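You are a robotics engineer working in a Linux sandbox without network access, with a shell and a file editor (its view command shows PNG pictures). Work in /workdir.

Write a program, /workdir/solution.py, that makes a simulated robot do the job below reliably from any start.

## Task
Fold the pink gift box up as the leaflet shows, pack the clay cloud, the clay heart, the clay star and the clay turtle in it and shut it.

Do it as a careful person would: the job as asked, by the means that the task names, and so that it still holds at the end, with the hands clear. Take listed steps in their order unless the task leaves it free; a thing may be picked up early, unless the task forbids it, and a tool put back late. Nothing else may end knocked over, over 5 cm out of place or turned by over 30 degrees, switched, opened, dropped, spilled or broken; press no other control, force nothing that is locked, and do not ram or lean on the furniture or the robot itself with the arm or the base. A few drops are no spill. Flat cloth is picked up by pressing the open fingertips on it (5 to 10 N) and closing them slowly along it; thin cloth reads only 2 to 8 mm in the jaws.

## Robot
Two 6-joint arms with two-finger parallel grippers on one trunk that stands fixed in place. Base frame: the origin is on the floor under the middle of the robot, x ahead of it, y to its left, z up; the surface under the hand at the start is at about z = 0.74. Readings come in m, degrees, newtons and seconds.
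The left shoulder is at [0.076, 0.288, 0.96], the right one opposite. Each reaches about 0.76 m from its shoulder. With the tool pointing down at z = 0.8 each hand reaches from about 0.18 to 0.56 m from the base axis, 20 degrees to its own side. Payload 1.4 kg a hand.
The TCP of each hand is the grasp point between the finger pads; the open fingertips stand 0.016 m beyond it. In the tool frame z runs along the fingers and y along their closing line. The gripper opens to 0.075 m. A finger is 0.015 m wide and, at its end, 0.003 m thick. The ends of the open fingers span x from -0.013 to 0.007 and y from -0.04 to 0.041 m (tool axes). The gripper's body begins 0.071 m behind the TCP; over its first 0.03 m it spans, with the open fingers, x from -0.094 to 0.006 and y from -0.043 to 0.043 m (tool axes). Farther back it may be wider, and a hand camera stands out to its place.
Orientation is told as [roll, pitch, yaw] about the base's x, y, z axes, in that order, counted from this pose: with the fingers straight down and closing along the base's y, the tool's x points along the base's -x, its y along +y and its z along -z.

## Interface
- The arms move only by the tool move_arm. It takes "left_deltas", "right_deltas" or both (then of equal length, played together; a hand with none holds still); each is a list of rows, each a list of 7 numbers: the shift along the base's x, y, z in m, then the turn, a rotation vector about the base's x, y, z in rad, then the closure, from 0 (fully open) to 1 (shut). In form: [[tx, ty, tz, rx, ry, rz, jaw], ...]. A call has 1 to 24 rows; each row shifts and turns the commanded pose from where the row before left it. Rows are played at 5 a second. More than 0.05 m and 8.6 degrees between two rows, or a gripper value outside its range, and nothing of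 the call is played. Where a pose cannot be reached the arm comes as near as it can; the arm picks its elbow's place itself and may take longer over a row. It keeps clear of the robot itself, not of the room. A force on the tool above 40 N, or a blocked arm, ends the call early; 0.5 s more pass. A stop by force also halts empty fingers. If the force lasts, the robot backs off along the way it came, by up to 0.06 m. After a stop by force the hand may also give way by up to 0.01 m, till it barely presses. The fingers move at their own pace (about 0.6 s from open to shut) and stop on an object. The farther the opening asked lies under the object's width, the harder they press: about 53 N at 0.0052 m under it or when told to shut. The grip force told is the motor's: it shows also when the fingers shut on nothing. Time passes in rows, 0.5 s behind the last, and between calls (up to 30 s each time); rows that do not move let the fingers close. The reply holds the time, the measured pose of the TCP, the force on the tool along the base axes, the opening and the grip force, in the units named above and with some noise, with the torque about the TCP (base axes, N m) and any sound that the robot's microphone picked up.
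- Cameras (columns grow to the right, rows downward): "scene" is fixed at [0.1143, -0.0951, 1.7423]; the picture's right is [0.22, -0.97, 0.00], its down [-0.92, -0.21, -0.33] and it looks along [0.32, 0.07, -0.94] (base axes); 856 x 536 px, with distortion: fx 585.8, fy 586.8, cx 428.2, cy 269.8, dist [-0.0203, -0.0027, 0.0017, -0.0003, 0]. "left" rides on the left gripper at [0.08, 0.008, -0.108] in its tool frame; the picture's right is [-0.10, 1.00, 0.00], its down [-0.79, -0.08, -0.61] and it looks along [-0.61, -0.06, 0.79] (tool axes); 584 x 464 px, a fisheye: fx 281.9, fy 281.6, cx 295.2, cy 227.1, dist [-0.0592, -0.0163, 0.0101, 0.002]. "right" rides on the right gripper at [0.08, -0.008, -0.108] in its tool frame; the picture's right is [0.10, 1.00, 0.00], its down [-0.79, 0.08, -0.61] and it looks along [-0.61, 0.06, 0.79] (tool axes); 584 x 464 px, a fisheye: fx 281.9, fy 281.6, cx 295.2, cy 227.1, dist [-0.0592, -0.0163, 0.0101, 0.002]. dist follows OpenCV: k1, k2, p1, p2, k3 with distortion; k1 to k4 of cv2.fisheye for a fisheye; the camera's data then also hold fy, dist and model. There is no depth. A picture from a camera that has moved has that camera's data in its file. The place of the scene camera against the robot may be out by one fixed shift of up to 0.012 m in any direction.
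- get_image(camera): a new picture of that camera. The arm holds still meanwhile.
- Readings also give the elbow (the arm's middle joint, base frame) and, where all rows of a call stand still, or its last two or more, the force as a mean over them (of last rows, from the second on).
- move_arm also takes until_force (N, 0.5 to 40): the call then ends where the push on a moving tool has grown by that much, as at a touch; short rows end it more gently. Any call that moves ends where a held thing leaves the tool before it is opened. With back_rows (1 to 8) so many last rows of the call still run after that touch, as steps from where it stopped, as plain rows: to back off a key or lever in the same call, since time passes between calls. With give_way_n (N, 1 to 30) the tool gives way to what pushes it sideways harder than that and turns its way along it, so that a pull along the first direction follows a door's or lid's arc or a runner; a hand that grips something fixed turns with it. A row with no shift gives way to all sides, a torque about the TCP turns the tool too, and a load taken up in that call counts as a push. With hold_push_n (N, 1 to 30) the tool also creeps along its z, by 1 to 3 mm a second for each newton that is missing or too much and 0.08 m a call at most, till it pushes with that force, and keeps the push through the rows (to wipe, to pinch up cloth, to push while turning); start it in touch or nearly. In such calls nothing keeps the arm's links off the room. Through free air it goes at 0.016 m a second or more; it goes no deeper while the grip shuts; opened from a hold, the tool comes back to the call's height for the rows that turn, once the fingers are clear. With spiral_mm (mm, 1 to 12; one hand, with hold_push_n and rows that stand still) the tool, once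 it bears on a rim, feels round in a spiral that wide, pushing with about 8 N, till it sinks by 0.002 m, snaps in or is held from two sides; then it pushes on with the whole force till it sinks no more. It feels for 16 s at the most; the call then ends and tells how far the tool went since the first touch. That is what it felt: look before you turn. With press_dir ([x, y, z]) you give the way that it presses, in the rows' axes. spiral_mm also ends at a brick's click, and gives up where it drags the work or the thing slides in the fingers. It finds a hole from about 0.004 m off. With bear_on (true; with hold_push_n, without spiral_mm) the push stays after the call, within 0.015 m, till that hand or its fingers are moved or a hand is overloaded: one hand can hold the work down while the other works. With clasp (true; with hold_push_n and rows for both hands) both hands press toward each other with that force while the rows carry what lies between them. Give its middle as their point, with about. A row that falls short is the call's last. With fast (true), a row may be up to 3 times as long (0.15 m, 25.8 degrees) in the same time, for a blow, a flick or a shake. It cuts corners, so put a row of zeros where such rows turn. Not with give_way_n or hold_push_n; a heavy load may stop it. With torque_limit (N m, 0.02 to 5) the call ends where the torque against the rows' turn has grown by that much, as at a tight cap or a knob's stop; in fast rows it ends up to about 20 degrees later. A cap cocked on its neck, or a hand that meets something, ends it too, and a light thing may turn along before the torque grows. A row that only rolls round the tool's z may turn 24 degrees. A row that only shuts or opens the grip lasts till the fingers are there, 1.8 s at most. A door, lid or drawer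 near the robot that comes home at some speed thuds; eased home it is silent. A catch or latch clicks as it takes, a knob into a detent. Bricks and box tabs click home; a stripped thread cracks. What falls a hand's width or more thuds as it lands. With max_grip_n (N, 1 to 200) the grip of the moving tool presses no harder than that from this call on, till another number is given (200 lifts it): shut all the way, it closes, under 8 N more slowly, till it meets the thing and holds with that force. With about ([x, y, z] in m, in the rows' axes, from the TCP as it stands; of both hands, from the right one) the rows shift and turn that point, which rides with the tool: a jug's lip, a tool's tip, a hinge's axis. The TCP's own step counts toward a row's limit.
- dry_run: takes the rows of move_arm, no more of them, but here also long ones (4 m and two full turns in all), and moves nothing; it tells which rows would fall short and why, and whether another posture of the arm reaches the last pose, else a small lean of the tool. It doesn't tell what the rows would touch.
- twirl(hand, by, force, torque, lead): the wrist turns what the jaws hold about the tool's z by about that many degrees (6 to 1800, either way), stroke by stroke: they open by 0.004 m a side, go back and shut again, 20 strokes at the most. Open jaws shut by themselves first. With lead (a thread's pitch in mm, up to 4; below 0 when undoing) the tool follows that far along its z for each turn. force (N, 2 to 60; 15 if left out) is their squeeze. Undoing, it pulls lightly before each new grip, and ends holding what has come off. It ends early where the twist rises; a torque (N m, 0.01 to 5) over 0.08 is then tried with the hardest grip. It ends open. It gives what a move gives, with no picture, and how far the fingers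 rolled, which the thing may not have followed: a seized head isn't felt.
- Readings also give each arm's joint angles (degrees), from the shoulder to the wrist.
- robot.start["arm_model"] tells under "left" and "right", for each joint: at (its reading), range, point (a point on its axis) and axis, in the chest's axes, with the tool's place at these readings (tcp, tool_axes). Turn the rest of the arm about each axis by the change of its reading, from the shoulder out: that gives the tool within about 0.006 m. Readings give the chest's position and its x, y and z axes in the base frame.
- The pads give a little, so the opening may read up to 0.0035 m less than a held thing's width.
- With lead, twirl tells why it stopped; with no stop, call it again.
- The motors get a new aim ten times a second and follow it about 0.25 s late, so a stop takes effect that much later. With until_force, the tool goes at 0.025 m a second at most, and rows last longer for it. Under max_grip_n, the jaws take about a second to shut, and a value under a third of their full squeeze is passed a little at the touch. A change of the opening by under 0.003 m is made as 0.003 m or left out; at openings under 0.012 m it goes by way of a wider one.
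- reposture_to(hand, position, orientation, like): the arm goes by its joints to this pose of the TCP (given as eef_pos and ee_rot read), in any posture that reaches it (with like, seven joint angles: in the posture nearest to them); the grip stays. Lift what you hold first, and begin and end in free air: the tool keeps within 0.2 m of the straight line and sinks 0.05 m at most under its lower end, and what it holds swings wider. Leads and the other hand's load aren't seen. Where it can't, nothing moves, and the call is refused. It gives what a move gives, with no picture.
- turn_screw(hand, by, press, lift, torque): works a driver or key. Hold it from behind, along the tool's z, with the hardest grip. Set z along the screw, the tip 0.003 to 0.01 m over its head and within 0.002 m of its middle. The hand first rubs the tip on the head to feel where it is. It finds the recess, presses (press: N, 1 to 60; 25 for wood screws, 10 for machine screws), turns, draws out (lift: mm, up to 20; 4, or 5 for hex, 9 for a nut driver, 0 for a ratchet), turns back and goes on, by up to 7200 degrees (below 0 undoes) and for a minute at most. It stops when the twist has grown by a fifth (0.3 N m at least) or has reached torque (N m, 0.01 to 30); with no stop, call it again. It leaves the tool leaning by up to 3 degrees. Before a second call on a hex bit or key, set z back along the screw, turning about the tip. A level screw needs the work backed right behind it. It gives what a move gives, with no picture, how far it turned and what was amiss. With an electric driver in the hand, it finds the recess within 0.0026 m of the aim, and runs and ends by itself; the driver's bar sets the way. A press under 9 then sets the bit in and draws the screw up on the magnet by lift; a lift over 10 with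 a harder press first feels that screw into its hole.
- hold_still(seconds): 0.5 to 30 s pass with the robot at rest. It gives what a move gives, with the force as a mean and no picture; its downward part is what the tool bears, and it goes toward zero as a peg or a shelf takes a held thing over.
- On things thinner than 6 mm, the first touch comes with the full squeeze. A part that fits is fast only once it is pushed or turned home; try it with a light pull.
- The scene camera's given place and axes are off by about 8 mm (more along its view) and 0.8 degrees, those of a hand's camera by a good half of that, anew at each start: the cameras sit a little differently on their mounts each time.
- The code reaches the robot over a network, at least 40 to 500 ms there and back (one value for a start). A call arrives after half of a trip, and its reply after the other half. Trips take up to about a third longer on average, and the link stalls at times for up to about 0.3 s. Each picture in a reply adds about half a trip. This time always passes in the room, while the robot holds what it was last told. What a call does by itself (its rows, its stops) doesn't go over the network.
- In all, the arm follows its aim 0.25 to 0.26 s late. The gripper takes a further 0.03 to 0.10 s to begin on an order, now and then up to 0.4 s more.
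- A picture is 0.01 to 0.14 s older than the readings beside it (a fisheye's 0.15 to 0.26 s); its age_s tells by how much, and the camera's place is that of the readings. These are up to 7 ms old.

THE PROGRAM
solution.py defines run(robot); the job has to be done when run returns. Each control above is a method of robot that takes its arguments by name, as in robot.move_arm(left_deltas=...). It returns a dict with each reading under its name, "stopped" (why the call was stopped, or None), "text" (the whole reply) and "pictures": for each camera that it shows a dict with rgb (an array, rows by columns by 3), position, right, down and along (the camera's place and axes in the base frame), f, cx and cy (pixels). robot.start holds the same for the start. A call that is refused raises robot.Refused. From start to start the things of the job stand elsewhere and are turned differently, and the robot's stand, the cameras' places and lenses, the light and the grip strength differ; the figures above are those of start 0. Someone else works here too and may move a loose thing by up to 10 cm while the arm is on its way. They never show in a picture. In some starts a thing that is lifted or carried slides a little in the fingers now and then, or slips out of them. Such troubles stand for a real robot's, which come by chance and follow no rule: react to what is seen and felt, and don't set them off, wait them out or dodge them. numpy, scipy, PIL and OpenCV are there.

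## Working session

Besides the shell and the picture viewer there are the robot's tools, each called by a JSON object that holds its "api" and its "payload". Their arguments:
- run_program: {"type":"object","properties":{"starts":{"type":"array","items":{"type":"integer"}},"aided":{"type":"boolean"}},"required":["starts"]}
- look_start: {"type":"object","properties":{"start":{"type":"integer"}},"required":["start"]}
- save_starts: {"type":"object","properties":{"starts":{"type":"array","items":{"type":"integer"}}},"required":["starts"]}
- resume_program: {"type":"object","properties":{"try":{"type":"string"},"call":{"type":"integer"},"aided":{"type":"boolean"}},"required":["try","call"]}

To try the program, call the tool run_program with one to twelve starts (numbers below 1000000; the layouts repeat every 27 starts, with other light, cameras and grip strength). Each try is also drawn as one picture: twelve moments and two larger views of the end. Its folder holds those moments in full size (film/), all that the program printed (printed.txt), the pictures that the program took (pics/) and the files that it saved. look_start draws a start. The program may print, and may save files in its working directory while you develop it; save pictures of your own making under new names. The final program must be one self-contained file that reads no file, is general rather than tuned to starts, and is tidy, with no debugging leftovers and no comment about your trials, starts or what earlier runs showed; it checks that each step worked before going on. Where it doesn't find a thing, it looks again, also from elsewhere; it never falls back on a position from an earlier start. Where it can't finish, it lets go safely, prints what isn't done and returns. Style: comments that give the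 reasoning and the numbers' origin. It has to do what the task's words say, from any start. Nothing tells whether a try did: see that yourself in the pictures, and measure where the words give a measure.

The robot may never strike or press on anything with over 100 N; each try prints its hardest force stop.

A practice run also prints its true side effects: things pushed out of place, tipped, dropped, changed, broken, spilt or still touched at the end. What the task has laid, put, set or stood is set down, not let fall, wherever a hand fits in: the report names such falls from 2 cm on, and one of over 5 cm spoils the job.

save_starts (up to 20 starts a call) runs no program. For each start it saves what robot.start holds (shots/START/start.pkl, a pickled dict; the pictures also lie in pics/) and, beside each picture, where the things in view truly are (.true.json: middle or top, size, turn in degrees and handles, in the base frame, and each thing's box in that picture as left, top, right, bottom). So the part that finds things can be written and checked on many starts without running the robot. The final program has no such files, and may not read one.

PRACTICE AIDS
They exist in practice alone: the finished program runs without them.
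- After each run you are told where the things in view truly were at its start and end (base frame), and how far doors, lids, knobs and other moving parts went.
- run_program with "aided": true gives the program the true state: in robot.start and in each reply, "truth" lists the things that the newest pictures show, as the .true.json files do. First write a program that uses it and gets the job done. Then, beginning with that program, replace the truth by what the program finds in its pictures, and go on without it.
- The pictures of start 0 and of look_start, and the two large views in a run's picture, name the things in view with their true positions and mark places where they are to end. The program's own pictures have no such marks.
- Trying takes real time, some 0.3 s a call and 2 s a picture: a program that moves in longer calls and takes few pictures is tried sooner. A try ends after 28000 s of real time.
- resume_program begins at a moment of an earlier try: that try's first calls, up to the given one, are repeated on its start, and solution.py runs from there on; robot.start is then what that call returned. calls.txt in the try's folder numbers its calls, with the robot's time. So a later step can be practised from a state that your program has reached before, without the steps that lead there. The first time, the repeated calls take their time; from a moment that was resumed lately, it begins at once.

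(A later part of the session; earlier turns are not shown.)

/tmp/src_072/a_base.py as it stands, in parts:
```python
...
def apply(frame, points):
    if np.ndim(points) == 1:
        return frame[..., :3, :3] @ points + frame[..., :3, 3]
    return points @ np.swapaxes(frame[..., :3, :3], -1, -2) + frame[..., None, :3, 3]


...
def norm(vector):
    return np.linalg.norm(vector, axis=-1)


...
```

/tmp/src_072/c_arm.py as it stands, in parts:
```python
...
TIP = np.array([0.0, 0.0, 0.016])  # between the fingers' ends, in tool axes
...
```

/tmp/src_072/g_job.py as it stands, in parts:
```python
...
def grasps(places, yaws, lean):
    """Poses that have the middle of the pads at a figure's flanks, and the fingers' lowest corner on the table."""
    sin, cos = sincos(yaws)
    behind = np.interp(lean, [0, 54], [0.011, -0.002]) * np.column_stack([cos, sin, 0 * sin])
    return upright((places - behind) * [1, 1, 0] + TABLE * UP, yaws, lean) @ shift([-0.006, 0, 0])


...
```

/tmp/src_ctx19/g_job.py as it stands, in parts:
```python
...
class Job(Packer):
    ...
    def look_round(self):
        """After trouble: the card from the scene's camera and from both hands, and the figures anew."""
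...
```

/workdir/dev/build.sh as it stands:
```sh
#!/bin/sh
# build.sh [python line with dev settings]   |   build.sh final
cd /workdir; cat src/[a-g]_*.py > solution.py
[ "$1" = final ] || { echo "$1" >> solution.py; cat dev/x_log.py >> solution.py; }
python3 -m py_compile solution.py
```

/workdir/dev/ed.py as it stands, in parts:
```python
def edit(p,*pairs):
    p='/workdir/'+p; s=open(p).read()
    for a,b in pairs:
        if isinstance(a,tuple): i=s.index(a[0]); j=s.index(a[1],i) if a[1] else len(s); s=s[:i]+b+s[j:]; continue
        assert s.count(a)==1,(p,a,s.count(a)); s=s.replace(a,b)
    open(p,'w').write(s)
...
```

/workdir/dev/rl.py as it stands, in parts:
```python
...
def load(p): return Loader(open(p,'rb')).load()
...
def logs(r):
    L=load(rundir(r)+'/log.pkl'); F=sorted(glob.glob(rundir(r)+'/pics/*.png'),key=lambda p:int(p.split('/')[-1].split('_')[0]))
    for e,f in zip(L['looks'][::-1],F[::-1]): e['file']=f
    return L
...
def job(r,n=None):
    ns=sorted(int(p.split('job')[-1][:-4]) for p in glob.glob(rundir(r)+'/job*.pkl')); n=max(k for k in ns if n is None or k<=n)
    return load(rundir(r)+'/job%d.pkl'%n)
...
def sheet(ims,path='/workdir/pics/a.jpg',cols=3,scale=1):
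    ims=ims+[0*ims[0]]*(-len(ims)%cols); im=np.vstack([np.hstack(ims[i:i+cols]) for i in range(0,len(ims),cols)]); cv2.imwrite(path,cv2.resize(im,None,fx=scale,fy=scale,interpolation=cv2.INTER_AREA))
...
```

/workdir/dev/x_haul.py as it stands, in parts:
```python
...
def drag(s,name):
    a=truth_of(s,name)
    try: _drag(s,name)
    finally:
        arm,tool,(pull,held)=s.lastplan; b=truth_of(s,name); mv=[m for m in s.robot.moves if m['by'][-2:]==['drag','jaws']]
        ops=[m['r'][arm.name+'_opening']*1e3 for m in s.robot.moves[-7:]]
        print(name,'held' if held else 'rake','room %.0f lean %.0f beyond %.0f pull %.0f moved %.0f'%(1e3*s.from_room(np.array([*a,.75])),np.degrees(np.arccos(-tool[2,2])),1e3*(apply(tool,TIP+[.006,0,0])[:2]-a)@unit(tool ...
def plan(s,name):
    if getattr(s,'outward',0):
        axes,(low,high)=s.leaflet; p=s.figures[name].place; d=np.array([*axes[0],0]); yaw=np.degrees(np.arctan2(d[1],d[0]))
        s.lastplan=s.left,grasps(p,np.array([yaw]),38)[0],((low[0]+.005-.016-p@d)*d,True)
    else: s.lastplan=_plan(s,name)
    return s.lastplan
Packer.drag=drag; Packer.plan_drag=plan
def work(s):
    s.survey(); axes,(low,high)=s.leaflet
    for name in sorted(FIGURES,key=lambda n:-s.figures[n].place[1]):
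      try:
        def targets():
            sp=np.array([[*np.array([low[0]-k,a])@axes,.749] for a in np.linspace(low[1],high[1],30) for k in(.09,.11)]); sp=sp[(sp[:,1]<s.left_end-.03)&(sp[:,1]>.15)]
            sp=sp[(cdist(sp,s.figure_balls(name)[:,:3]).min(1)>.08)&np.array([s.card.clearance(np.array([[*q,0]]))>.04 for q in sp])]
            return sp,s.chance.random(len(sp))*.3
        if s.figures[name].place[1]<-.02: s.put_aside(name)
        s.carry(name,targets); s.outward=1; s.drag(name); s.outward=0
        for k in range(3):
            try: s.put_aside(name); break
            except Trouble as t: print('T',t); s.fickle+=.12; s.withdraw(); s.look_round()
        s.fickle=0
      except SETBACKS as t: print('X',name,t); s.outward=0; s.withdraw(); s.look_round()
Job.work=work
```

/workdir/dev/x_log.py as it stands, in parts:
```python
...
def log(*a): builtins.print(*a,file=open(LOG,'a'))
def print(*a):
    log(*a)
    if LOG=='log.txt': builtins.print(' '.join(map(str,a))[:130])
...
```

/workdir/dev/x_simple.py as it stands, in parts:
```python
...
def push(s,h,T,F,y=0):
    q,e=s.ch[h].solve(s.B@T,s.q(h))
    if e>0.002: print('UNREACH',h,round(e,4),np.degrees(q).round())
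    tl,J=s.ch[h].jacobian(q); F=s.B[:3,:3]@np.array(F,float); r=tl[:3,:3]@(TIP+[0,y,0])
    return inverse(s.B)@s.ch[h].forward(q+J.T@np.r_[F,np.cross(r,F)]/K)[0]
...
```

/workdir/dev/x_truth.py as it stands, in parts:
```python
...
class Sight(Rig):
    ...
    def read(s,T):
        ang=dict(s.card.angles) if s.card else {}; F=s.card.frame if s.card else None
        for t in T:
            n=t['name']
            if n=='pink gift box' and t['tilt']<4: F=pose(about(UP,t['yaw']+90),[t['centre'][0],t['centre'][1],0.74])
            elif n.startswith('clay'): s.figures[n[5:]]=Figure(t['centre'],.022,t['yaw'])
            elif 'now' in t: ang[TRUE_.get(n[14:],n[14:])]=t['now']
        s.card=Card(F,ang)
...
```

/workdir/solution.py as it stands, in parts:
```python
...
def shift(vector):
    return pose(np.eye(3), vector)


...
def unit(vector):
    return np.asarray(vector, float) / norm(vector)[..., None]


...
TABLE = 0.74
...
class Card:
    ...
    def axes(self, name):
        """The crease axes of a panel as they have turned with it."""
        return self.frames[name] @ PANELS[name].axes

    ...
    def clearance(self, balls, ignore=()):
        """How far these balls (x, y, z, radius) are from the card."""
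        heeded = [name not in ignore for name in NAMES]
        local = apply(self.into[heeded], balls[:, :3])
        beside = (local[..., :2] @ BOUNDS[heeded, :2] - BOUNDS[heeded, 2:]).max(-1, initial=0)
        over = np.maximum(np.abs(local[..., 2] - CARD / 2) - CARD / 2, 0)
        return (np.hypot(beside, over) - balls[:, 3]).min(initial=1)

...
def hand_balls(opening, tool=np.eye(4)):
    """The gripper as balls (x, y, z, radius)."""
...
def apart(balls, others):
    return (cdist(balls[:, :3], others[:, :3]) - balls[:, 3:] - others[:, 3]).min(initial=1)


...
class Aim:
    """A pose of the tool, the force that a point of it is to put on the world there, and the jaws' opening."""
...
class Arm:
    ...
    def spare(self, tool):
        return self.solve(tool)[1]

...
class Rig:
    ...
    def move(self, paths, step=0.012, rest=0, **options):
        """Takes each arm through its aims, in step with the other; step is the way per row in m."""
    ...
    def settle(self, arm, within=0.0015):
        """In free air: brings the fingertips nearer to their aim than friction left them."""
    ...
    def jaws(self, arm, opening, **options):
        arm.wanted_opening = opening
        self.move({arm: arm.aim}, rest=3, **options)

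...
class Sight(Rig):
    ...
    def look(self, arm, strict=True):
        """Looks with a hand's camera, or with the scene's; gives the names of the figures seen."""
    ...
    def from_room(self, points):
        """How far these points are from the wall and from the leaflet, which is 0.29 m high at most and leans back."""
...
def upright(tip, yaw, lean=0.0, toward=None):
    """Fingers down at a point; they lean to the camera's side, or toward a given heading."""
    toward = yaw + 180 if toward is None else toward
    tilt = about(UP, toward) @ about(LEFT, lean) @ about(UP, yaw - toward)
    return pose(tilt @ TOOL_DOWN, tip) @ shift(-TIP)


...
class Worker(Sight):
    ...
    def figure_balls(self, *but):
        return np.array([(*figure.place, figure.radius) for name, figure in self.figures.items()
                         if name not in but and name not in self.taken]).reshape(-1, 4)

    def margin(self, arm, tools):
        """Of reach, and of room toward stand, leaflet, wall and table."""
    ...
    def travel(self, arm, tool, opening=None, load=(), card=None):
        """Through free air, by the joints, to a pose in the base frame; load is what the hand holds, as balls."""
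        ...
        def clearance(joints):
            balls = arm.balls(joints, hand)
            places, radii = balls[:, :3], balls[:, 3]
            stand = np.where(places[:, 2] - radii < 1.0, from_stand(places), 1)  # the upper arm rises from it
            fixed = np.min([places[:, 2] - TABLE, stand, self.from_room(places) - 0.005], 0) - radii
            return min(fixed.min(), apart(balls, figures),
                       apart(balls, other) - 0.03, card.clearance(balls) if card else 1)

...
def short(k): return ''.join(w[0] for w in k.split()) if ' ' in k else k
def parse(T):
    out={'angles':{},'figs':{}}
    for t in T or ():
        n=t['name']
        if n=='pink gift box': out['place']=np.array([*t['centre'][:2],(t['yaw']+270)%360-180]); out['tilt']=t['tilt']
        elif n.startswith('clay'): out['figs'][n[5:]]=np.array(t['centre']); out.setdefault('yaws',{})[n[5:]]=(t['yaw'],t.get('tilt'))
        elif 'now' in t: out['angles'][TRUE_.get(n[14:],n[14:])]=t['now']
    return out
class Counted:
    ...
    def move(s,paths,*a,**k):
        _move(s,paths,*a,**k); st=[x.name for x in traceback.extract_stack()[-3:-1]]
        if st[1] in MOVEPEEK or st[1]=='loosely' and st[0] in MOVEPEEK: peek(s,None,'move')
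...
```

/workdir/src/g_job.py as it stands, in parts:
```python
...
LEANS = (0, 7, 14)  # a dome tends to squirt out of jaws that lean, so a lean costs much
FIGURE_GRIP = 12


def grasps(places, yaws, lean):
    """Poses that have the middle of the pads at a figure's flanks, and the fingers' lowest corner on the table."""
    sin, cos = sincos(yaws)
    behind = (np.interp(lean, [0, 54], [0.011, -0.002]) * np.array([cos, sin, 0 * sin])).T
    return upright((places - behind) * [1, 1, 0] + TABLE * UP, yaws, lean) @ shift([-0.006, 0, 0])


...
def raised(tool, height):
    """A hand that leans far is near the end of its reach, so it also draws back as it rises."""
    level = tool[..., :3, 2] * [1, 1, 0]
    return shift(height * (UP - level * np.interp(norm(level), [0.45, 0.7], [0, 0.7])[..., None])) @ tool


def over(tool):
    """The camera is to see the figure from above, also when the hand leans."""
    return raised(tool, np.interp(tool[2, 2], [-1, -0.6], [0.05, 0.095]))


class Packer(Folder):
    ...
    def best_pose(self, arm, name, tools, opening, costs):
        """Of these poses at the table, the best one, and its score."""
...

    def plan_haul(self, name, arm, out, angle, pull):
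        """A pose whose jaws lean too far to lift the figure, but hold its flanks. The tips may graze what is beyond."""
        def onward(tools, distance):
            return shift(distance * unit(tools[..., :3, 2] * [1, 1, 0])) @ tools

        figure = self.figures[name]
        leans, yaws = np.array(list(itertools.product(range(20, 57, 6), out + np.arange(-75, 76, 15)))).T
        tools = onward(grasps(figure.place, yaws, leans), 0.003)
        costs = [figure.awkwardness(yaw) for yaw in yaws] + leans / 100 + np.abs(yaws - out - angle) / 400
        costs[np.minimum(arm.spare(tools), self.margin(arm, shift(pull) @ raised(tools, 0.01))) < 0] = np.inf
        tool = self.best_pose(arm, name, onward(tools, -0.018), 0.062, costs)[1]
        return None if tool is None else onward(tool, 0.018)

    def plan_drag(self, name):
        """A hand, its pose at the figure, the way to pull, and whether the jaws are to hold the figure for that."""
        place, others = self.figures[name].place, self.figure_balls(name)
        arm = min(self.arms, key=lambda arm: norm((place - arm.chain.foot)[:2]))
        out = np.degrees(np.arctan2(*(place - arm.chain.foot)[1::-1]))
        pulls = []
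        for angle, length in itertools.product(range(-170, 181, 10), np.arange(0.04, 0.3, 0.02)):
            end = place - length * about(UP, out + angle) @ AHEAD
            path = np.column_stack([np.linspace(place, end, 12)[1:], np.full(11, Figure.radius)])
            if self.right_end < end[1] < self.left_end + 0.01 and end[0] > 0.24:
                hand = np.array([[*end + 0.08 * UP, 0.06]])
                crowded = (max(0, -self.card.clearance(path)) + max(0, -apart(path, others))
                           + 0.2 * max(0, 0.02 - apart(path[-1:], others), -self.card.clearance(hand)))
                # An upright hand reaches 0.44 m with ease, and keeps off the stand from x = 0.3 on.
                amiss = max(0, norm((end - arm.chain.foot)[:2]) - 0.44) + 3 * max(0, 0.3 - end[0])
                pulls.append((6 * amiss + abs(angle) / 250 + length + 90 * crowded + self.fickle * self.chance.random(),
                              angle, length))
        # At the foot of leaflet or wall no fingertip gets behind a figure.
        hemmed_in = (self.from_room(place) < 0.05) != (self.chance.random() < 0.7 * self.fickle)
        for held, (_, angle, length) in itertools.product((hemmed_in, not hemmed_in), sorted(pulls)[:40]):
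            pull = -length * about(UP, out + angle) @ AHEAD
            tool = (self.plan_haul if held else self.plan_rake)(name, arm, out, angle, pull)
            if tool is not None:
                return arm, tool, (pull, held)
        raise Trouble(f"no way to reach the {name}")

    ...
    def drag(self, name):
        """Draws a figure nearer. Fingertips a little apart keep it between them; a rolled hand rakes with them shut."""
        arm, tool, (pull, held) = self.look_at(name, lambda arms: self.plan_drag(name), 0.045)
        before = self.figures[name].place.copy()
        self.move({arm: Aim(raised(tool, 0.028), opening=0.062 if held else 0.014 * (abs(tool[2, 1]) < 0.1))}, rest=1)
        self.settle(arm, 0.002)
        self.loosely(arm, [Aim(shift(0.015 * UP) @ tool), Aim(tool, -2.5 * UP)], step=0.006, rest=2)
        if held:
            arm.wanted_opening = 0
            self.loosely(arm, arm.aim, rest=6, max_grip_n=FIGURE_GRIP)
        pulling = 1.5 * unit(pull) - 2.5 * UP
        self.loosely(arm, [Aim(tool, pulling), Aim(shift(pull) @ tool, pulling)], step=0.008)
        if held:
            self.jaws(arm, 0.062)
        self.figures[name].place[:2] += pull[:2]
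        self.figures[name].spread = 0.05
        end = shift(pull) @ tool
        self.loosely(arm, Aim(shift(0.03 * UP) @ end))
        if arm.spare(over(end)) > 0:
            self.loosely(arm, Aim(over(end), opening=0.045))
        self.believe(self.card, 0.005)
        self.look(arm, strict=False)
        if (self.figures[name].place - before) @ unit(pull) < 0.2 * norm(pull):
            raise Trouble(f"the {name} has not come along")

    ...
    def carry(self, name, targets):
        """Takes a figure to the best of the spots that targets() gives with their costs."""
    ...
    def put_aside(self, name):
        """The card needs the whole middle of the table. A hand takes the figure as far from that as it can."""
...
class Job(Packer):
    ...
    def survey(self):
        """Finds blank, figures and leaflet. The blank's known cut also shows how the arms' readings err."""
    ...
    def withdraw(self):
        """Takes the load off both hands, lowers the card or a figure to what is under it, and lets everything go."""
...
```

{"api": "run_program", "payload": {"starts": [2,12,17,21], "aided": true}}

```text
start 2: the program ran to its end; ended at 431 s after 233 calls; force stops 6, the hardest at 43 N; side effects: none; picture: runs/073_start2/film.png
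truly, at the start (base frame, m): pink gift box middle [0.339, -0.055, 0.741], turned -101.0 degrees; clay cloud middle [0.514, 0.209, 0.749], turned 104.0 degrees; pink gift box inside top [0.341, -0.055, 0.743], turned -101.0 degrees; clay heart middle [0.359, 0.214, 0.749], turned -60.0 degrees; clay star middle [0.741, -0.218, 0.749], turned 155.0 degrees; clay turtle middle [0.514, -0.263, 0.749], turned -30.0 degrees; pink gift box right side middle [0.32, -0.155, 0.741], turned to -0.0 degrees (shut 90.0, open 0.0); pink gift box right back ear middle [0.425, -0.175, 0.741], turned to 0.0 degrees (shut 90.0, open 0.0); pink gift box right front ear middle [0.214, -0.134, 0.741], turned to -0.0 degrees (shut 90.0, open 0.0)
truly, at the end (base frame, m): pink gift box middle [0.343, -0.056, 0.742], turned -101.0 degrees; clay cloud middle [0.509, 0.244, 0.749], turned 22.0 degrees; pink gift box inside top [0.345, -0.056, 0.743], turned -101.0 degrees; clay heart middle [0.516, 0.342, 0.749], turned 63.0 degrees; clay star middle [0.478, 0.174, 0.749], turned 58.0 degrees; clay turtle middle [0.316, -0.01, 0.752], turned 74.0 degrees; pink gift box right side middle [0.324, -0.156, 0.742], turned to 0.0 degrees (shut 90.0, open 0.0); pink gift box right front ear middle [0.218, -0.135, 0.742], turned to 0.0 degrees (shut 90.0, open 0.0); pink gift box right back ear middle [0.429, -0.176, 0.742], turned to 0.0 degrees (shut 90.0, open 0.0); pink gift box left front ear middle [0.257, 0.065, 0.742], turned to 0.0 degrees (shut 90.0, open 0.0); pink gift box front wall middle [0.238, -0.035, 0.742], turned to 0.0 degrees (shut 90.0, open 0.0); pink gift box wall top middle [0.21, -0.03, 0.742], turned to -0.0 degrees (shut 90.0, open 0.0); pink gift box right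 lid wing middle [0.534, -0.187, 0.742], turned to 0.0 degrees (shut 90.0, open 0.0); pink gift box inner wall middle [0.182, -0.024, 0.742], turned to -0.0 degrees (shut 90.0, open 0.0); pink gift box back wall middle [0.449, -0.076, 0.742], turned to 0.0 degrees (shut 90.0, open 0.0); pink gift box left side middle [0.363, 0.044, 0.742], turned to 0.0 degrees (shut 90.0, open 0.0)
truly, parts that move: pink gift box right side turns from 90 (shut) to 0 (open) degrees: -0 at the start, -0 to -0 on the way, 0 at the end; pink gift box right back ear turns from 90 (shut) to 0 (open) degrees: 0 at the start, 0 to 0 on the way, 0 at the end; pink gift box right front ear turns from 90 (shut) to 0 (open) degrees: -0 at the start, -0 to -0 on the way, 0 at the end; pink gift box left front ear turns from 90 (shut) to 0 (open) degrees: -0 at the start, -0 to -0 on the way, 0 at the end; pink gift box left side turns from 90 (shut) to 0 (open) degrees: -0 at the start, -0 to -0 on the way, 0 at the end; pink gift box inner wall turns from 90 (shut) to 0 (open) degrees: 0 at the start, 0 to 0 on the way, -0 at the end; pink gift box wall top turns from 90 (shut) to 0 (open) degrees: -0 at the start, -0 to -0 on the way, -0 at the end; pink gift box front wall turns from 90 (shut) to 0 (open) degrees: -0 at the start, -0 to -0 on the way, 0 at the end
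heart held room 107 lean 38 beyond 6 pull 86 moved 0 [62 62 61  0  0  0 55]
X heart stopped in row 1 (left hand): the force on the tool passed its limit at 43 N (the readings are from after the stop); the c
cloud held room 106 lean 38 beyond 3 pull 88 moved 0 [62 62 61  0  0  0  0]
X cloud stopped in row 13 (left hand): the force on the tool passed its limit at 42 N (the readings are from after the stop); the 
star rake room 254 lean 52 beyond 5 pull 140 moved 144 [15 15 15 15 15 45 45]
star held room 120 lean 38 beyond 0 pull 105 moved 0 [45 61 61 61  0  0  0]
X star stopped in row 16 (left hand): the force on the tool passed its limit at 42 N (the readings are from after the stop); the c
X turtle no way to carry the turtle
The box is folded, packed and shut.

start 12: the program ran to its end; ended at 357 s after 193 calls; force stops 4, the hardest at 44 N; side effects: clay cloud was let fall 3 cm into its place; picture: runs/073_start12/film.png
truly, at the start (base frame, m): pink gift box middle [0.406, -0.143, 0.741], turned -85.0 degrees; clay cloud middle [0.368, 0.254, 0.749], turned 153.0 degrees; pink gift box inside top [0.408, -0.143, 0.743], turned -85.0 degrees; clay heart middle [0.412, 0.124, 0.749], turned 179.0 degrees; clay star middle [0.576, -0.316, 0.749], turned 61.0 degrees; clay turtle middle [0.459, -0.327, 0.749], turned 26.0 degrees; pink gift box left front ear middle [0.291, -0.05, 0.741], turned to -0.0 degrees (shut 90.0, open 0.0); pink gift box right front ear middle [0.307, -0.253, 0.741], turned to -0.0 degrees (shut 90.0, open 0.0); pink gift box left side middle [0.398, -0.041, 0.741], turned to -0.0 degrees (shut 90.0, open 0.0); pink gift box right side middle [0.414, -0.245, 0.741], turned to -0.0 degrees (shut 90.0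, open 0.0); pink gift box front wall middle [0.299, -0.152, 0.741], turned to -0.0 degrees (shut 90.0, open 0.0); pink gift box wall top middle [0.27, -0.154, 0.741], turned to -0.0 degrees (shut 90.0, open 0.0); pink gift box inner wall middle [0.242, -0.156, 0.741], turned to 0.0 degrees (shut 90.0, open 0.0); pink gift box right back ear middle [0.521, -0.236, 0.741], turned to 0.0 degrees (shut 90.0, open 0.0); pink gift box left back ear middle [0.504, -0.033, 0.741], turned to 0.0 degrees (shut 90.0, open 0.0); pink gift box back wall middle [0.513, -0.134, 0.741], turned to -0.0 degrees (shut 90.0, open 0.0)
truly, at the end (base frame, m): pink gift box middle [0.406, -0.143, 0.741], turned -85.0 degrees; clay cloud middle [0.38, 0.304, 0.749], turned -127.0 degrees; pink gift box inside top [0.408, -0.143, 0.743], turned -85.0 degrees; clay heart middle [0.48, 0.217, 0.749], turned 106.0 degrees; clay star middle [0.468, 0.375, 0.749], turned 89.0 degrees; clay turtle middle [0.459, -0.329, 0.749], turned 20.0 degrees; pink gift box right front ear middle [0.307, -0.253, 0.741], turned to -0.0 degrees (shut 90.0, open 0.0); pink gift box inner wall middle [0.242, -0.156, 0.741], turned to 0.0 degrees (shut 90.0, open 0.0); pink gift box wall top middle [0.27, -0.154, 0.741], turned to -0.0 degrees (shut 90.0, open 0.0); pink gift box front wall middle [0.299, -0.152, 0.741], turned to -0.0 degrees (shut 90.0, open 0.0); pink gift box right side middle [0.414, -0.245, 0.741], turned to -0.0 degrees (shut 90.0, open 0.0); pink gift box left front ear middle [0.291, -0.05, 0.741], turned to -0.0 degrees (shut 90.0, open 0.0); pink gift box right back ear middle [0.521, -0.236, 0.741], turned to 0.0 degrees (shut 90.0, open 0.0); pink gift box left side middle [0.398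, -0.041, 0.741], turned to -0.0 degrees (shut 90.0, open 0.0); pink gift box back wall middle [0.513, -0.134, 0.741], turned to -0.0 degrees (shut 90.0, open 0.0); box leaflet middle [0.636, 0.275, 0.873], turned -84.0 degrees
truly, parts that move: pink gift box left front ear turns from 90 (shut) to 0 (open) degrees: -0 at the start, -0 to -0 on the way, -0 at the end; pink gift box right front ear turns from 90 (shut) to 0 (open) degrees: -0 at the start, -0 to -0 on the way, -0 at the end; pink gift box left side turns from 90 (shut) to 0 (open) degrees: -0 at the start, -0 to -0 on the way, -0 at the end; pink gift box right side turns from 90 (shut) to 0 (open) degrees: -0 at the start, -0 to -0 on the way, -0 at the end; pink gift box front wall turns from 90 (shut) to 0 (open) degrees: -0 at the start, -0 to -0 on the way, -0 at the end; pink gift box wall top turns from 90 (shut) to 0 (open) degrees: -0 at the start, -0 to -0 on the way, -0 at the end; pink gift box inner wall turns from 90 (shut) to 0 (open) degrees: 0 at the start, 0 to 0 on the way, 0 at the end; pink gift box right back ear turns from 90 (shut) to 0 (open) degrees: 0 at the start, 0 to 0 on the way, 0 at the end
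X cloud stopped in row 7 (left hand): the held thing left the tool; the commanded pose is now the measured one
heart held room 108 lean 38 beyond -1 pull 94 moved 0 [44 62 62 22  0  0 62]
X heart stopped in row 1 (left hand): the force on the tool passed its limit at 44 N (the readings are from after the stop); the c
X turtle stopped in row 3 (right hand): the held thing left the tool; the commanded pose is now the measured one
star held room 102 lean 38 beyond -2 pull 89 moved 0 [62 62 62  0  0  0  0]
X star stopped in row 11 (left hand): the force on the tool passed its limit at 41 N (the readings are from after the stop); the c
The box is folded, packed and shut.

start 17: the program ran to its end; ended at 679 s after 302 calls; force stops 2, the hardest at 41 N; side effects: none; picture: runs/073_start17/film.png
truly, at the start (base frame, m): pink gift box middle [0.313, -0.11, 0.741], turned -106.0 degrees; clay cloud middle [0.481, 0.097, 0.749], turned -7.0 degrees; pink gift box inside top [0.315, -0.11, 0.743], turned -106.0 degrees; clay heart middle [0.399, 0.048, 0.749], turned -7.0 degrees; clay star middle [0.595, -0.299, 0.749], turned 74.0 degrees; clay turtle middle [0.248, -0.301, 0.749], turned -80.0 degrees; pink gift box right side middle [0.285, -0.208, 0.741], turned to -0.0 degrees (shut 90.0, open 0.0); pink gift box right back ear middle [0.388, -0.237, 0.741], turned to 0.0 degrees (shut 90.0, open 0.0); pink gift box left front ear middle [0.238, 0.018, 0.741], turned to -0.0 degrees (shut 90.0, open 0.0); pink gift box right front ear middle [0.182, -0.178, 0.741], turned to -0.0 degrees (shut 90.0, open 0.0); pink gift box left side middle [0.341, -0.012, 0.741], turned to -0.0 degrees (shut 90.0, open 0.0); pink gift box back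 wall middle [0.416, -0.139, 0.741], turned to -0.0 degrees (shut 90.0, open 0.0); pink gift box front wall middle [0.21, -0.08, 0.741], turned to -0.0 degrees (shut 90.0, open 0.0); pink gift box right lid wing middle [0.492, -0.257, 0.741], turned to 0.0 degrees (shut 90.0, open 0.0); pink gift box wall top middle [0.182, -0.072, 0.741], turned to -0.0 degrees (shut 90.0, open 0.0); pink gift box inner wall middle [0.155, -0.064, 0.741], turned to 0.0 degrees (shut 90.0, open 0.0)
truly, at the end (base frame, m): pink gift box middle [0.313, -0.11, 0.741], turned -106.0 degrees; clay cloud middle [0.341, 0.353, 0.749], turned 47.0 degrees; pink gift box inside top [0.315, -0.11, 0.743], turned -106.0 degrees; clay heart middle [0.266, 0.303, 0.749], turned 53.0 degrees; clay star middle [0.609, 0.303, 0.749], turned 163.0 degrees; clay turtle middle [0.494, 0.289, 0.749], turned -144.0 degrees; pink gift box right side middle [0.285, -0.208, 0.741], turned to -0.0 degrees (shut 90.0, open 0.0); pink gift box right front ear middle [0.182, -0.178, 0.741], turned to -0.0 degrees (shut 90.0, open 0.0); pink gift box right back ear middle [0.388, -0.237, 0.741], turned to 0.0 degrees (shut 90.0, open 0.0); pink gift box front wall middle [0.21, -0.08, 0.741], turned to -0.0 degrees (shut 90.0, open 0.0); pink gift box back wall middle [0.416, -0.139, 0.741], turned to -0.0 degrees (shut 90.0, open 0.0); pink gift box right lid wing middle [0.492, -0.257, 0.741], turned to 0.0 degrees (shut 90.0, open 0.0); pink gift box wall top middle [0.182, -0.072, 0.741], turned to -0.0 degrees (shut 90.0, open 0.0); pink gift box inner wall middle [0.155, -0.064, 0.741], turned to 0.0 degrees (shut 90.0, open 0.0); pink gift box left front ear middle [0.238, 0.018, 0.741], turned to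 -0.0 degrees (shut 90.0, open 0.0); pink gift box lid middle [0.514, -0.168, 0.741], turned to 0.0 degrees (shut 90.0, open 0.0)
truly, parts that move: pink gift box right side turns from 90 (shut) to 0 (open) degrees: -0 at the start, -0 to -0 on the way, -0 at the end; pink gift box right back ear turns from 90 (shut) to 0 (open) degrees: 0 at the start, 0 to 0 on the way, 0 at the end; pink gift box left front ear turns from 90 (shut) to 0 (open) degrees: -0 at the start, -0 to -0 on the way, -0 at the end; pink gift box right front ear turns from 90 (shut) to 0 (open) degrees: -0 at the start, -0 to -0 on the way, -0 at the end; pink gift box left side turns from 90 (shut) to 0 (open) degrees: -0 at the start, -0 to -0 on the way, -0 at the end; pink gift box back wall turns from 90 (shut) to 0 (open) degrees: -0 at the start, -0 to -0 on the way, -0 at the end; pink gift box front wall turns from 90 (shut) to 0 (open) degrees: -0 at the start, -0 to -0 on the way, -0 at the end; pink gift box right lid wing turns from 90 (shut) to 0 (open) degrees: 0 at the start, 0 to 0 on the way, 0 at the end
cloud held room 95 lean 38 beyond -9 pull 89 moved 46 [62  0  0 61 62 45 44]
heart held room 119 lean 38 beyond -6 pull 110 moved 114 [62 37 37 62 62 44 44]
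heart held room 5 lean 38 beyond -4 pull 80 moved 74 [62 36 36 62 62 47 47]
star held room 109 lean 38 beyond -11 pull 105 moved 120 [61  0  0 62 62 47 44]
star held room 0 lean 38 beyond -7 pull 100 moved -15 [62  0  0 62 62 47 44]
T the star has not come along
star held room 0 lean 38 beyond -23 pull 100 moved 0 [44 75 75 75 75 75 75]
T no way to reach the star
star held room 0 lean 38 beyond -23 pull 100 moved 0 [75 75 75 75 75 75 75]
T no way to reach the star
turtle held room 114 lean 38 beyond -11 pull 111 moved 0 [45 62 62 62  0  0  0]
X turtle stopped in row 14 (left hand): the force on the tool passed its limit at 41 N (the readings are from after the stop); the
The box is folded, packed and shut.

start 21: the program ran to its end; ended at 388 s after 202 calls; force stops 5, the hardest at 42 N; side effects: none; picture: runs/073_start21/film.png
truly, at the start (base frame, m): pink gift box middle [0.367, -0.116, 0.741], turned -82.0 degrees; clay cloud middle [0.311, 0.134, 0.749], turned 121.0 degrees; pink gift box inside top [0.369, -0.116, 0.743], turned -82.0 degrees; clay heart middle [0.462, 0.165, 0.749], turned -142.0 degrees; clay star middle [0.402, -0.269, 0.749], turned -61.0 degrees; clay turtle middle [0.553, -0.316, 0.749], turned 120.0 degrees; pink gift box left front ear middle [0.247, -0.029, 0.741], turned to -0.0 degrees (shut 90.0, open 0.0); pink gift box left side middle [0.353, -0.015, 0.741], turned to -0.0 degrees (shut 90.0, open 0.0); pink gift box front wall middle [0.261, -0.13, 0.741], turned to -0.0 degrees (shut 90.0, open 0.0); pink gift box wall top middle [0.232, -0.134, 0.741], turned to -0.0 degrees (shut 90.0, open 0.0); pink gift box inner wall middle [0.204, -0.138, 0.741], turned to 0.0 degrees (shut 90.0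, open 0.0); pink gift box right front ear middle [0.274, -0.231, 0.741], turned to -0.0 degrees (shut 90.0, open 0.0); pink gift box left back ear middle [0.459, 0.0, 0.741], turned to 0.0 degrees (shut 90.0, open 0.0); pink gift box right side middle [0.381, -0.217, 0.741], turned to -0.0 degrees (shut 90.0, open 0.0); pink gift box back wall middle [0.473, -0.101, 0.741], turned to -0.0 degrees (shut 90.0, open 0.0); pink gift box right back ear middle [0.487, -0.202, 0.741], turned to 0.0 degrees (shut 90.0, open 0.0)
truly, at the end (base frame, m): pink gift box middle [0.364, -0.122, 0.742], turned -83.0 degrees; clay cloud middle [0.452, 0.164, 0.749], turned 74.0 degrees; pink gift box inside top [0.366, -0.122, 0.743], turned -83.0 degrees; clay heart middle [0.467, 0.336, 0.749], turned 78.0 degrees; clay star middle [0.4, -0.264, 0.749], turned -29.0 degrees; clay turtle middle [0.455, 0.238, 0.749], turned 14.0 degrees; pink gift box right front ear middle [0.271, -0.237, 0.742], turned to 0.0 degrees (shut 90.0, open 0.0); pink gift box right side middle [0.377, -0.224, 0.742], turned to -0.0 degrees (shut 90.0, open 0.0); pink gift box front wall middle [0.258, -0.136, 0.742], turned to 0.0 degrees (shut 90.0, open 0.0); pink gift box wall top middle [0.229, -0.14, 0.742], turned to 0.0 degrees (shut 90.0, open 0.0); pink gift box inner wall middle [0.201, -0.143, 0.742], turned to 0.0 degrees (shut 90.0, open 0.0); pink gift box right back ear middle [0.483, -0.21, 0.742], turned to 0.0 degrees (shut 90.0, open 0.0); pink gift box left front ear middle [0.245, -0.035, 0.742], turned to 0.0 degrees (shut 90.0, open 0.0); pink gift box back wall middle [0.471, -0.109, 0.742], turned to -0.0 degrees (shut 90.0, open 0.0); pink gift box left side middle [0.351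, -0.021, 0.742], turned to -0.0 degrees (shut 90.0, open 0.0); pink gift box right lid wing middle [0.587, -0.186, 0.742], turned to 0.0 degrees (shut 90.0, open 0.0)
truly, parts that move: pink gift box left front ear turns from 90 (shut) to 0 (open) degrees: -0 at the start, -0 to -0 on the way, 0 at the end; pink gift box left side turns from 90 (shut) to 0 (open) degrees: -0 at the start, -0 to -0 on the way, -0 at the end; pink gift box front wall turns from 90 (shut) to 0 (open) degrees: -0 at the start, -0 to -0 on the way, 0 at the end; pink gift box wall top turns from 90 (shut) to 0 (open) degrees: -0 at the start, -0 to -0 on the way, 0 at the end; pink gift box inner wall turns from 90 (shut) to 0 (open) degrees: 0 at the start, 0 to 0 on the way, 0 at the end; pink gift box right front ear turns from 90 (shut) to 0 (open) degrees: -0 at the start, -0 to -0 on the way, 0 at the end; pink gift box left back ear turns from 90 (shut) to 0 (open) degrees: 0 at the start, 0 to 0 on the way, 0 at the end; pink gift box right side turns from 90 (shut) to 0 (open) degrees: -0 at the start, -0 to -0 on the way, -0 at the end
heart held room 112 lean 38 beyond 3 pull 95 moved 0 [45 62 62 20  0  0  0]
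X heart stopped in row 13 (left hand): the force on the tool passed its limit at 41 N (the readings are from after the stop); the 
cloud held room 104 lean 38 beyond 0 pull 89 moved 0 [44 44 62 62  0  0  0]
X cloud stopped in row 12 (left hand): the force on the tool passed its limit at 42 N (the readings are from after the stop); the 
X star stopped in row 3 (right hand): the held thing left the tool; the commanded pose is now the measured one
turtle held room 123 lean 38 beyond 0 pull 109 moved 0 [46 46 62 62 62  0  0]
X turtle stopped in row 9 (left hand): the force on the tool passed its limit at 41 N (the readings are from after the stop); the 
The box is folded, packed and shut.
```

```bash
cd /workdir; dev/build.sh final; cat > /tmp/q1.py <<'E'
exec(open('/workdir/dev/rl.py').read())
for d in sorted(glob.glob('/workdir/runs/073_start*')):
    r=d.split('/')[-1]; L=load(d+'/log.pkl'); M=L['moves']
    for i,m in enumerate(M):
        if m['by'][-2:]==['drag','loosely'] and m['aim']['left'][3]==0 and M[i-1]['aim']['left'][3]>.06:
            n=m['n']; before={}
            for e in L['looks']:
                if e['n']<n: before.update(e['truth']['figs'])
            tip=apply(m['aim']['left'][0],TIP+[.006,0,0]); k=min(before,key=lambda k:norm(before[k]-tip))
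            a=[e['truth']['figs'][k] for e in L['looks'] if e['n']>n and k in e['truth']['figs']][0]
            print(r,n,k,'op %.0f'%(m['r']['left_opening']*1e3),((a-before[k])*1e3).round()[:2])
E
python3 /tmp/q1.py; grep -n "star\|look" runs/073_start17/log.txt | sed -n 24,44p | cut -c1-100; ls runs/073_start17/pics | grep png | sed -n 38,62p | tr '\n' ' '
```

```text
073_start12 87 heart op 22 [33.  8.]
073_start12 173 star op 0 [32.  4.]
073_start17 65 cloud op 0 [45. 22.]
073_start17 111 heart op 37 [114.   6.]
073_start17 126 heart op 36 [-73.  10.]
073_start17 192 star op 0 [120.   7.]
073_start17 205 star op 0 [15.  2.]
073_start17 283 turtle op 0 [ 25. -11.]
073_start2 63 heart op 0 [39.  5.]
073_start2 105 cloud op 0 [34. -8.]
073_start2 180 star op 0 [20.  3.]
073_start21 65 heart op 20 [17. -5.]
073_start21 103 cloud op 0 [23. -3.]
073_start21 184 turtle op 0 [ 32. -12.]
44:   look 201 l ok 24/0 [1 5 1] 
45:   look 211 l ok 51/1 [0 4 0] 
46:star held room 0 lean 38 beyond -7 pull 100 moved -15 [62  0  0 62 62 47 44]
47:T the star has not come along
49:   look 215 s ok 177/11 [1 5 0] 
50:   look 223 rls ok 507/46 [1 4 0] 
51:star held room 0 lean 38 beyond -23 pull 100 moved 0 [44 75 75 75 75 75 75]
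52:T no way to reach the star
53:   at 223 [('put_aside', 2520), ('carry', 2460), ('drag', 2904), ('drag', 2403), ('look_at', 2385
54:   look 226 s ok 177/9 [1 5 0] 
55:   look 234 rls ok 511/39 [1 5 0] 
56:star held room 0 lean 38 beyond -23 pull 100 moved 0 [75 75 75 75 75 75 75]
57:T no way to reach the star
58:   at 234 [('put_aside', 2520), ('carry', 2460), ('drag', 2904), ('drag', 2403), ('look_at', 2385
59:   look 237 s ok 177/9 [1 5 0] 
60:   look 245 rls ok 513/41 [1 5 0] 
61:   look 248 r ok 80/2 [1 4 0] 
65:   look 260 r ok 110/0 [0 4 1] 
66:   look 264 l ok 133/3 [-1  4  1] 
70:   look 276 l ok 129/19 [-1  4  1] 
71:   look 279 l ok 57/1 [0 4 1] 
249_left.png 254_scene.png 257_left.png 261_right.png 266_scene.png 269_left.png 273_right.png 277_scene.png 280_left.png 284_right.png 288_right.png 301_right.png 306_left.png 319_left.png 322_left.png 336_scene.png 339_left.png 343_right.png 
```

```bash
cd /workdir; cat > /tmp/q1.py <<'E'
exec(open('/workdir/dev/rl.py').read())
L=logs('073_start17'); ims=[]
for e in L['looks']:
    if 186<=e['n']<=221:
        im=cv2.resize(cv2.imread(e['file']),(584,464)); cv2.putText(im,'%d %s'%(e['n'],e['truth']['figs'].get('star')),(4,18),0,.6,(0,255,255),2); ims.append(im)
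sheet(ims[:6])
S=job('073_start17'); print(S.leaflet)
E
python3 /tmp/q1.py
```

```text
Traceback (most recent call last):
  File "/tmp/q1.py", line 7, in <module>
    S=job('073_start17'); print(S.leaflet)
  File "<string>", line 15, in job
ValueError: max() iterable argument is empty
```

View /workdir/pics/a.jpg

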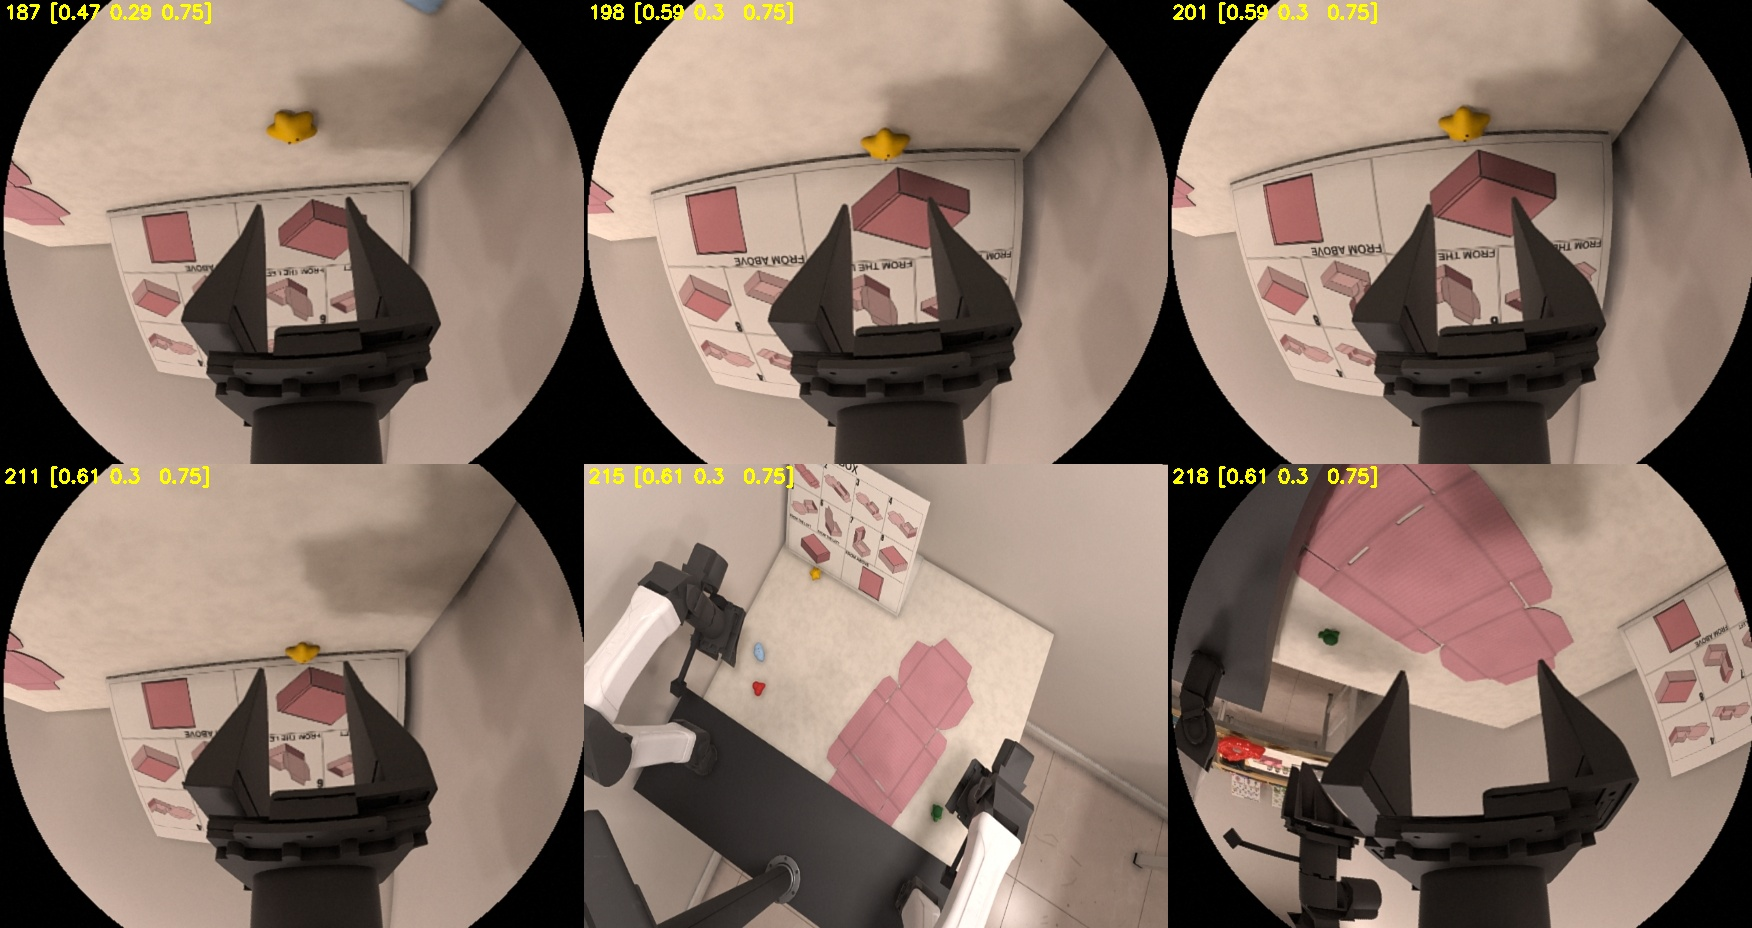

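```bash
cd /workdir; cat > /tmp/e1.py <<'X'
exec(open('/workdir/dev/ed.py').read())
edit(G,
("""    behind = (np.interp(lean, [0, 54], [0.011, -0.002]) * np.array([cos, sin, 0 * sin])).T
""","""    behind = np.interp(lean, [0, 54], [0.011, -0.002]) * np.column_stack([cos, sin, 0 * sin])
"""),
(("    def plan_haul(self","        place, others ="),'''    def plan_straddle(self, name, arm, out, angle, pull):
        """A pose with open fingertips just past the figure. They may graze the leaflet, so it is planned short."""
        def onward(tools, distance):
            return shift(distance * unit(tools[..., :3, 2] * [1, 1, 0])) @ tools

        leans, turns = np.array(list(itertools.product((38, 44, 50), range(-50, 51, 10)))).T
        tools = onward(upright(self.figures[name].place, out + angle + turns, leans) @ shift([-0.006, 0, 0]), 0.022)
        hands, others = [hand_balls(STRADDLE, tool) for tool in tools], self.figure_balls(name)
        free = [min(self.card.clearance(hand[hand[:, 2] > TABLE + 0.015]), apart(hand, others)) for hand in hands]
        costs = leans / 150 + np.abs(turns) / 60
        costs[np.min([free, arm.spare(tools), self.margin(arm, shift(pull) @ raised(tools, 0.01))], 0) < 0] = np.inf
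        tool = self.best_pose(arm, name, onward(tools, -0.045), STRADDLE, costs)[1]
        return None if tool is None else onward(tool, 0.045)

    def plan_drag(self, name):
        """A hand, its pose at the figure, the way to pull, and whether the fingers come down open."""
'''),
("""        # At the foot of leaflet or wall no fingertip gets behind a figure.
""","""        # At the foot of leaflet or wall there is no room to come down behind a figure.
"""),
("for held, (_, angle","for wide, (_, angle"),
("(self.plan_haul if held else","(self.plan_straddle if wide else"),
("return arm, tool, (pull, held)","return arm, tool, (pull, wide)"),
("arm, tool, (pull, held) = self","arm, tool, (pull, wide) = self"),
("""opening=0.062 if held else 0.014 * (abs(tool[2, 1]) < 0.1))}, rest=1)
""","""opening=STRADDLE if wide else apace)}, rest=1)
"""),
("""        before = self.figures[name].place.copy()
""","""        before, apace = self.figures[name].place.copy(), 0.014 * (abs(tool[2, 1]) < 0.1)
"""),
("""        if held:
            arm.wanted_opening = 0
""","""        if wide:
            # Closing on its far half, the fingers squeeze the figure out toward the robot, or hold it.
            arm.wanted_opening = apace
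"""),
("""        if held:
            self.jaws(arm, 0.062)
""","""        if arm.opening > 0.02:
            self.jaws(arm, STRADDLE)
"""),
("""FIGURE_GRIP = 12
""","""FIGURE_GRIP = 12
STRADDLE = 0.066  # an opening that clears the widest figure, the cloud of 0.052 m
"""))
s=open('/workdir/'+G).read().replace('apace','tines'); open('/workdir/'+G,'w').write(s)
X
python3 /tmp/e1.py;  awk 'length>120{print FILENAME": "FNR}' src/*.py; sed -n '/def drag/,/def plan_grasp/p' src/g_job.py
python3 - <<'X'
s=open('/workdir/dev/x_haul.py').read()
a=s.index("    if getattr(s,'outward',0):"); b=s.index("    return s.lastplan")
s=s[:a]+"    s.lastplan=_plan(s,name)\n"+s[b:]
s=s.replace("s.outward=1; s.drag(name); s.outward=0","push(s,name)")
s=s.replace("def work(s):",'''def push(s,name):
    axes,(low,high)=s.leaflet; p=s.figures[name].place.copy(); d=np.array([*axes[0],0]); yaw=np.degrees(np.arctan2(d[1],d[0])); a=s.left
    t=upright(p-.04*d,yaw,38)@shift([-.006,0,0]); s.travel(a,raised(t,.05),.014); s.move({a:Aim(t)}); s.settle(a)
    far=low[0]+.005-.034-(p-.04*d)@d; e=shift(far*d)@t
    s.move({a:Aim(e)},step=.006,rest=1); s.move({a:[Aim(shift(-.01*d)@e),Aim(over(shift(-.01*d)@e),opening=.045)]})
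    s.figures[name].place=p+(far-.022)*d; s.figures[name].spread=.05; s.look(a,strict=False)
def work(s):''')
s=s.replace("""        if s.figures[name].place[1]<-.02: s.put_aside(name)
        s.carry(name,targets); push""","""        for k in range(3):
            try: s.put_aside(name) if s.figures[name].place[1]<-.02 else s.carry(name,targets) or done.append(name)
            except Trouble as t: s.fickle+=.12; s.withdraw(); s.look_round()
            if name in done: break
        s.fickle=0; push""").replace("    s.survey();","    done=[]; s.survey();")
s=s.replace("""            try: s.put_aside(name); break
""","""            try:
                if s.from_room(s.figures[name].place)<.06: s.drag(name)
                s.put_aside(name); break
""")
open('/workdir/dev/x_haul.py','w').write(s)
X
timeout 300 python3 dev/mc.py 3 50 070_start100 070_start101 070_start102 070_start106 070_start111 070_start85 069_start96 > /tmp/mc2.txt 2>&1; grep -cE "H r" /tmp/mc2.txt; grep -E "LEFT|s .*\[|Error" /tmp/mc2.txt| cut -c1-200
dev/build.sh "PEEK=False"; cat dev/x_haul.py >> solution.py; python3 -c "import ast;ast.parse(open('/workdir/solution.py').read())"
```

```text
    def drag(self, name):
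        """Draws a figure nearer. Fingertips a little apart keep it between them; a rolled hand rakes with them shut."""
        arm, tool, (pull, wide) = self.look_at(name, lambda arms: self.plan_drag(name), 0.045)
        before, tines = self.figures[name].place.copy(), 0.014 * (abs(tool[2, 1]) < 0.1)
        self.move({arm: Aim(raised(tool, 0.028), opening=STRADDLE if wide else tines)}, rest=1)
        self.settle(arm, 0.002)
        self.loosely(arm, [Aim(shift(0.015 * UP) @ tool), Aim(tool, -2.5 * UP)], step=0.006, rest=2)
        if wide:
            # Closing on its far half, the fingers squeeze the figure out toward the robot, or hold it.
            arm.wanted_opening = tines
            self.loosely(arm, arm.aim, rest=6, max_grip_n=FIGURE_GRIP)
        pulling = 1.5 * unit(pull) - 2.5 * UP
        self.loosely(arm, [Aim(tool, pulling), Aim(shift(pull) @ tool, pulling)], step=0.008)
        if arm.opening > 0.02:
            self.jaws(arm, STRADDLE)
        self.figures[name].place[:2] += pull[:2]
        self.figures[name].spread = 0.05
        end = shift(pull) @ tool
        self.loosely(arm, Aim(shift(0.03 * UP) @ end))
        if arm.spare(over(end)) > 0:
            self.loosely(arm, Aim(over(end), opening=0.045))
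        self.believe(self.card, 0.005)
        self.look(arm, strict=False)
        if (self.figures[name].place - before) @ unit(pull) < 0.2 * norm(pull):
            raise Trouble(f"the {name} has not come along")

    def plan_grasp(self, name, arm, lean):
8
```

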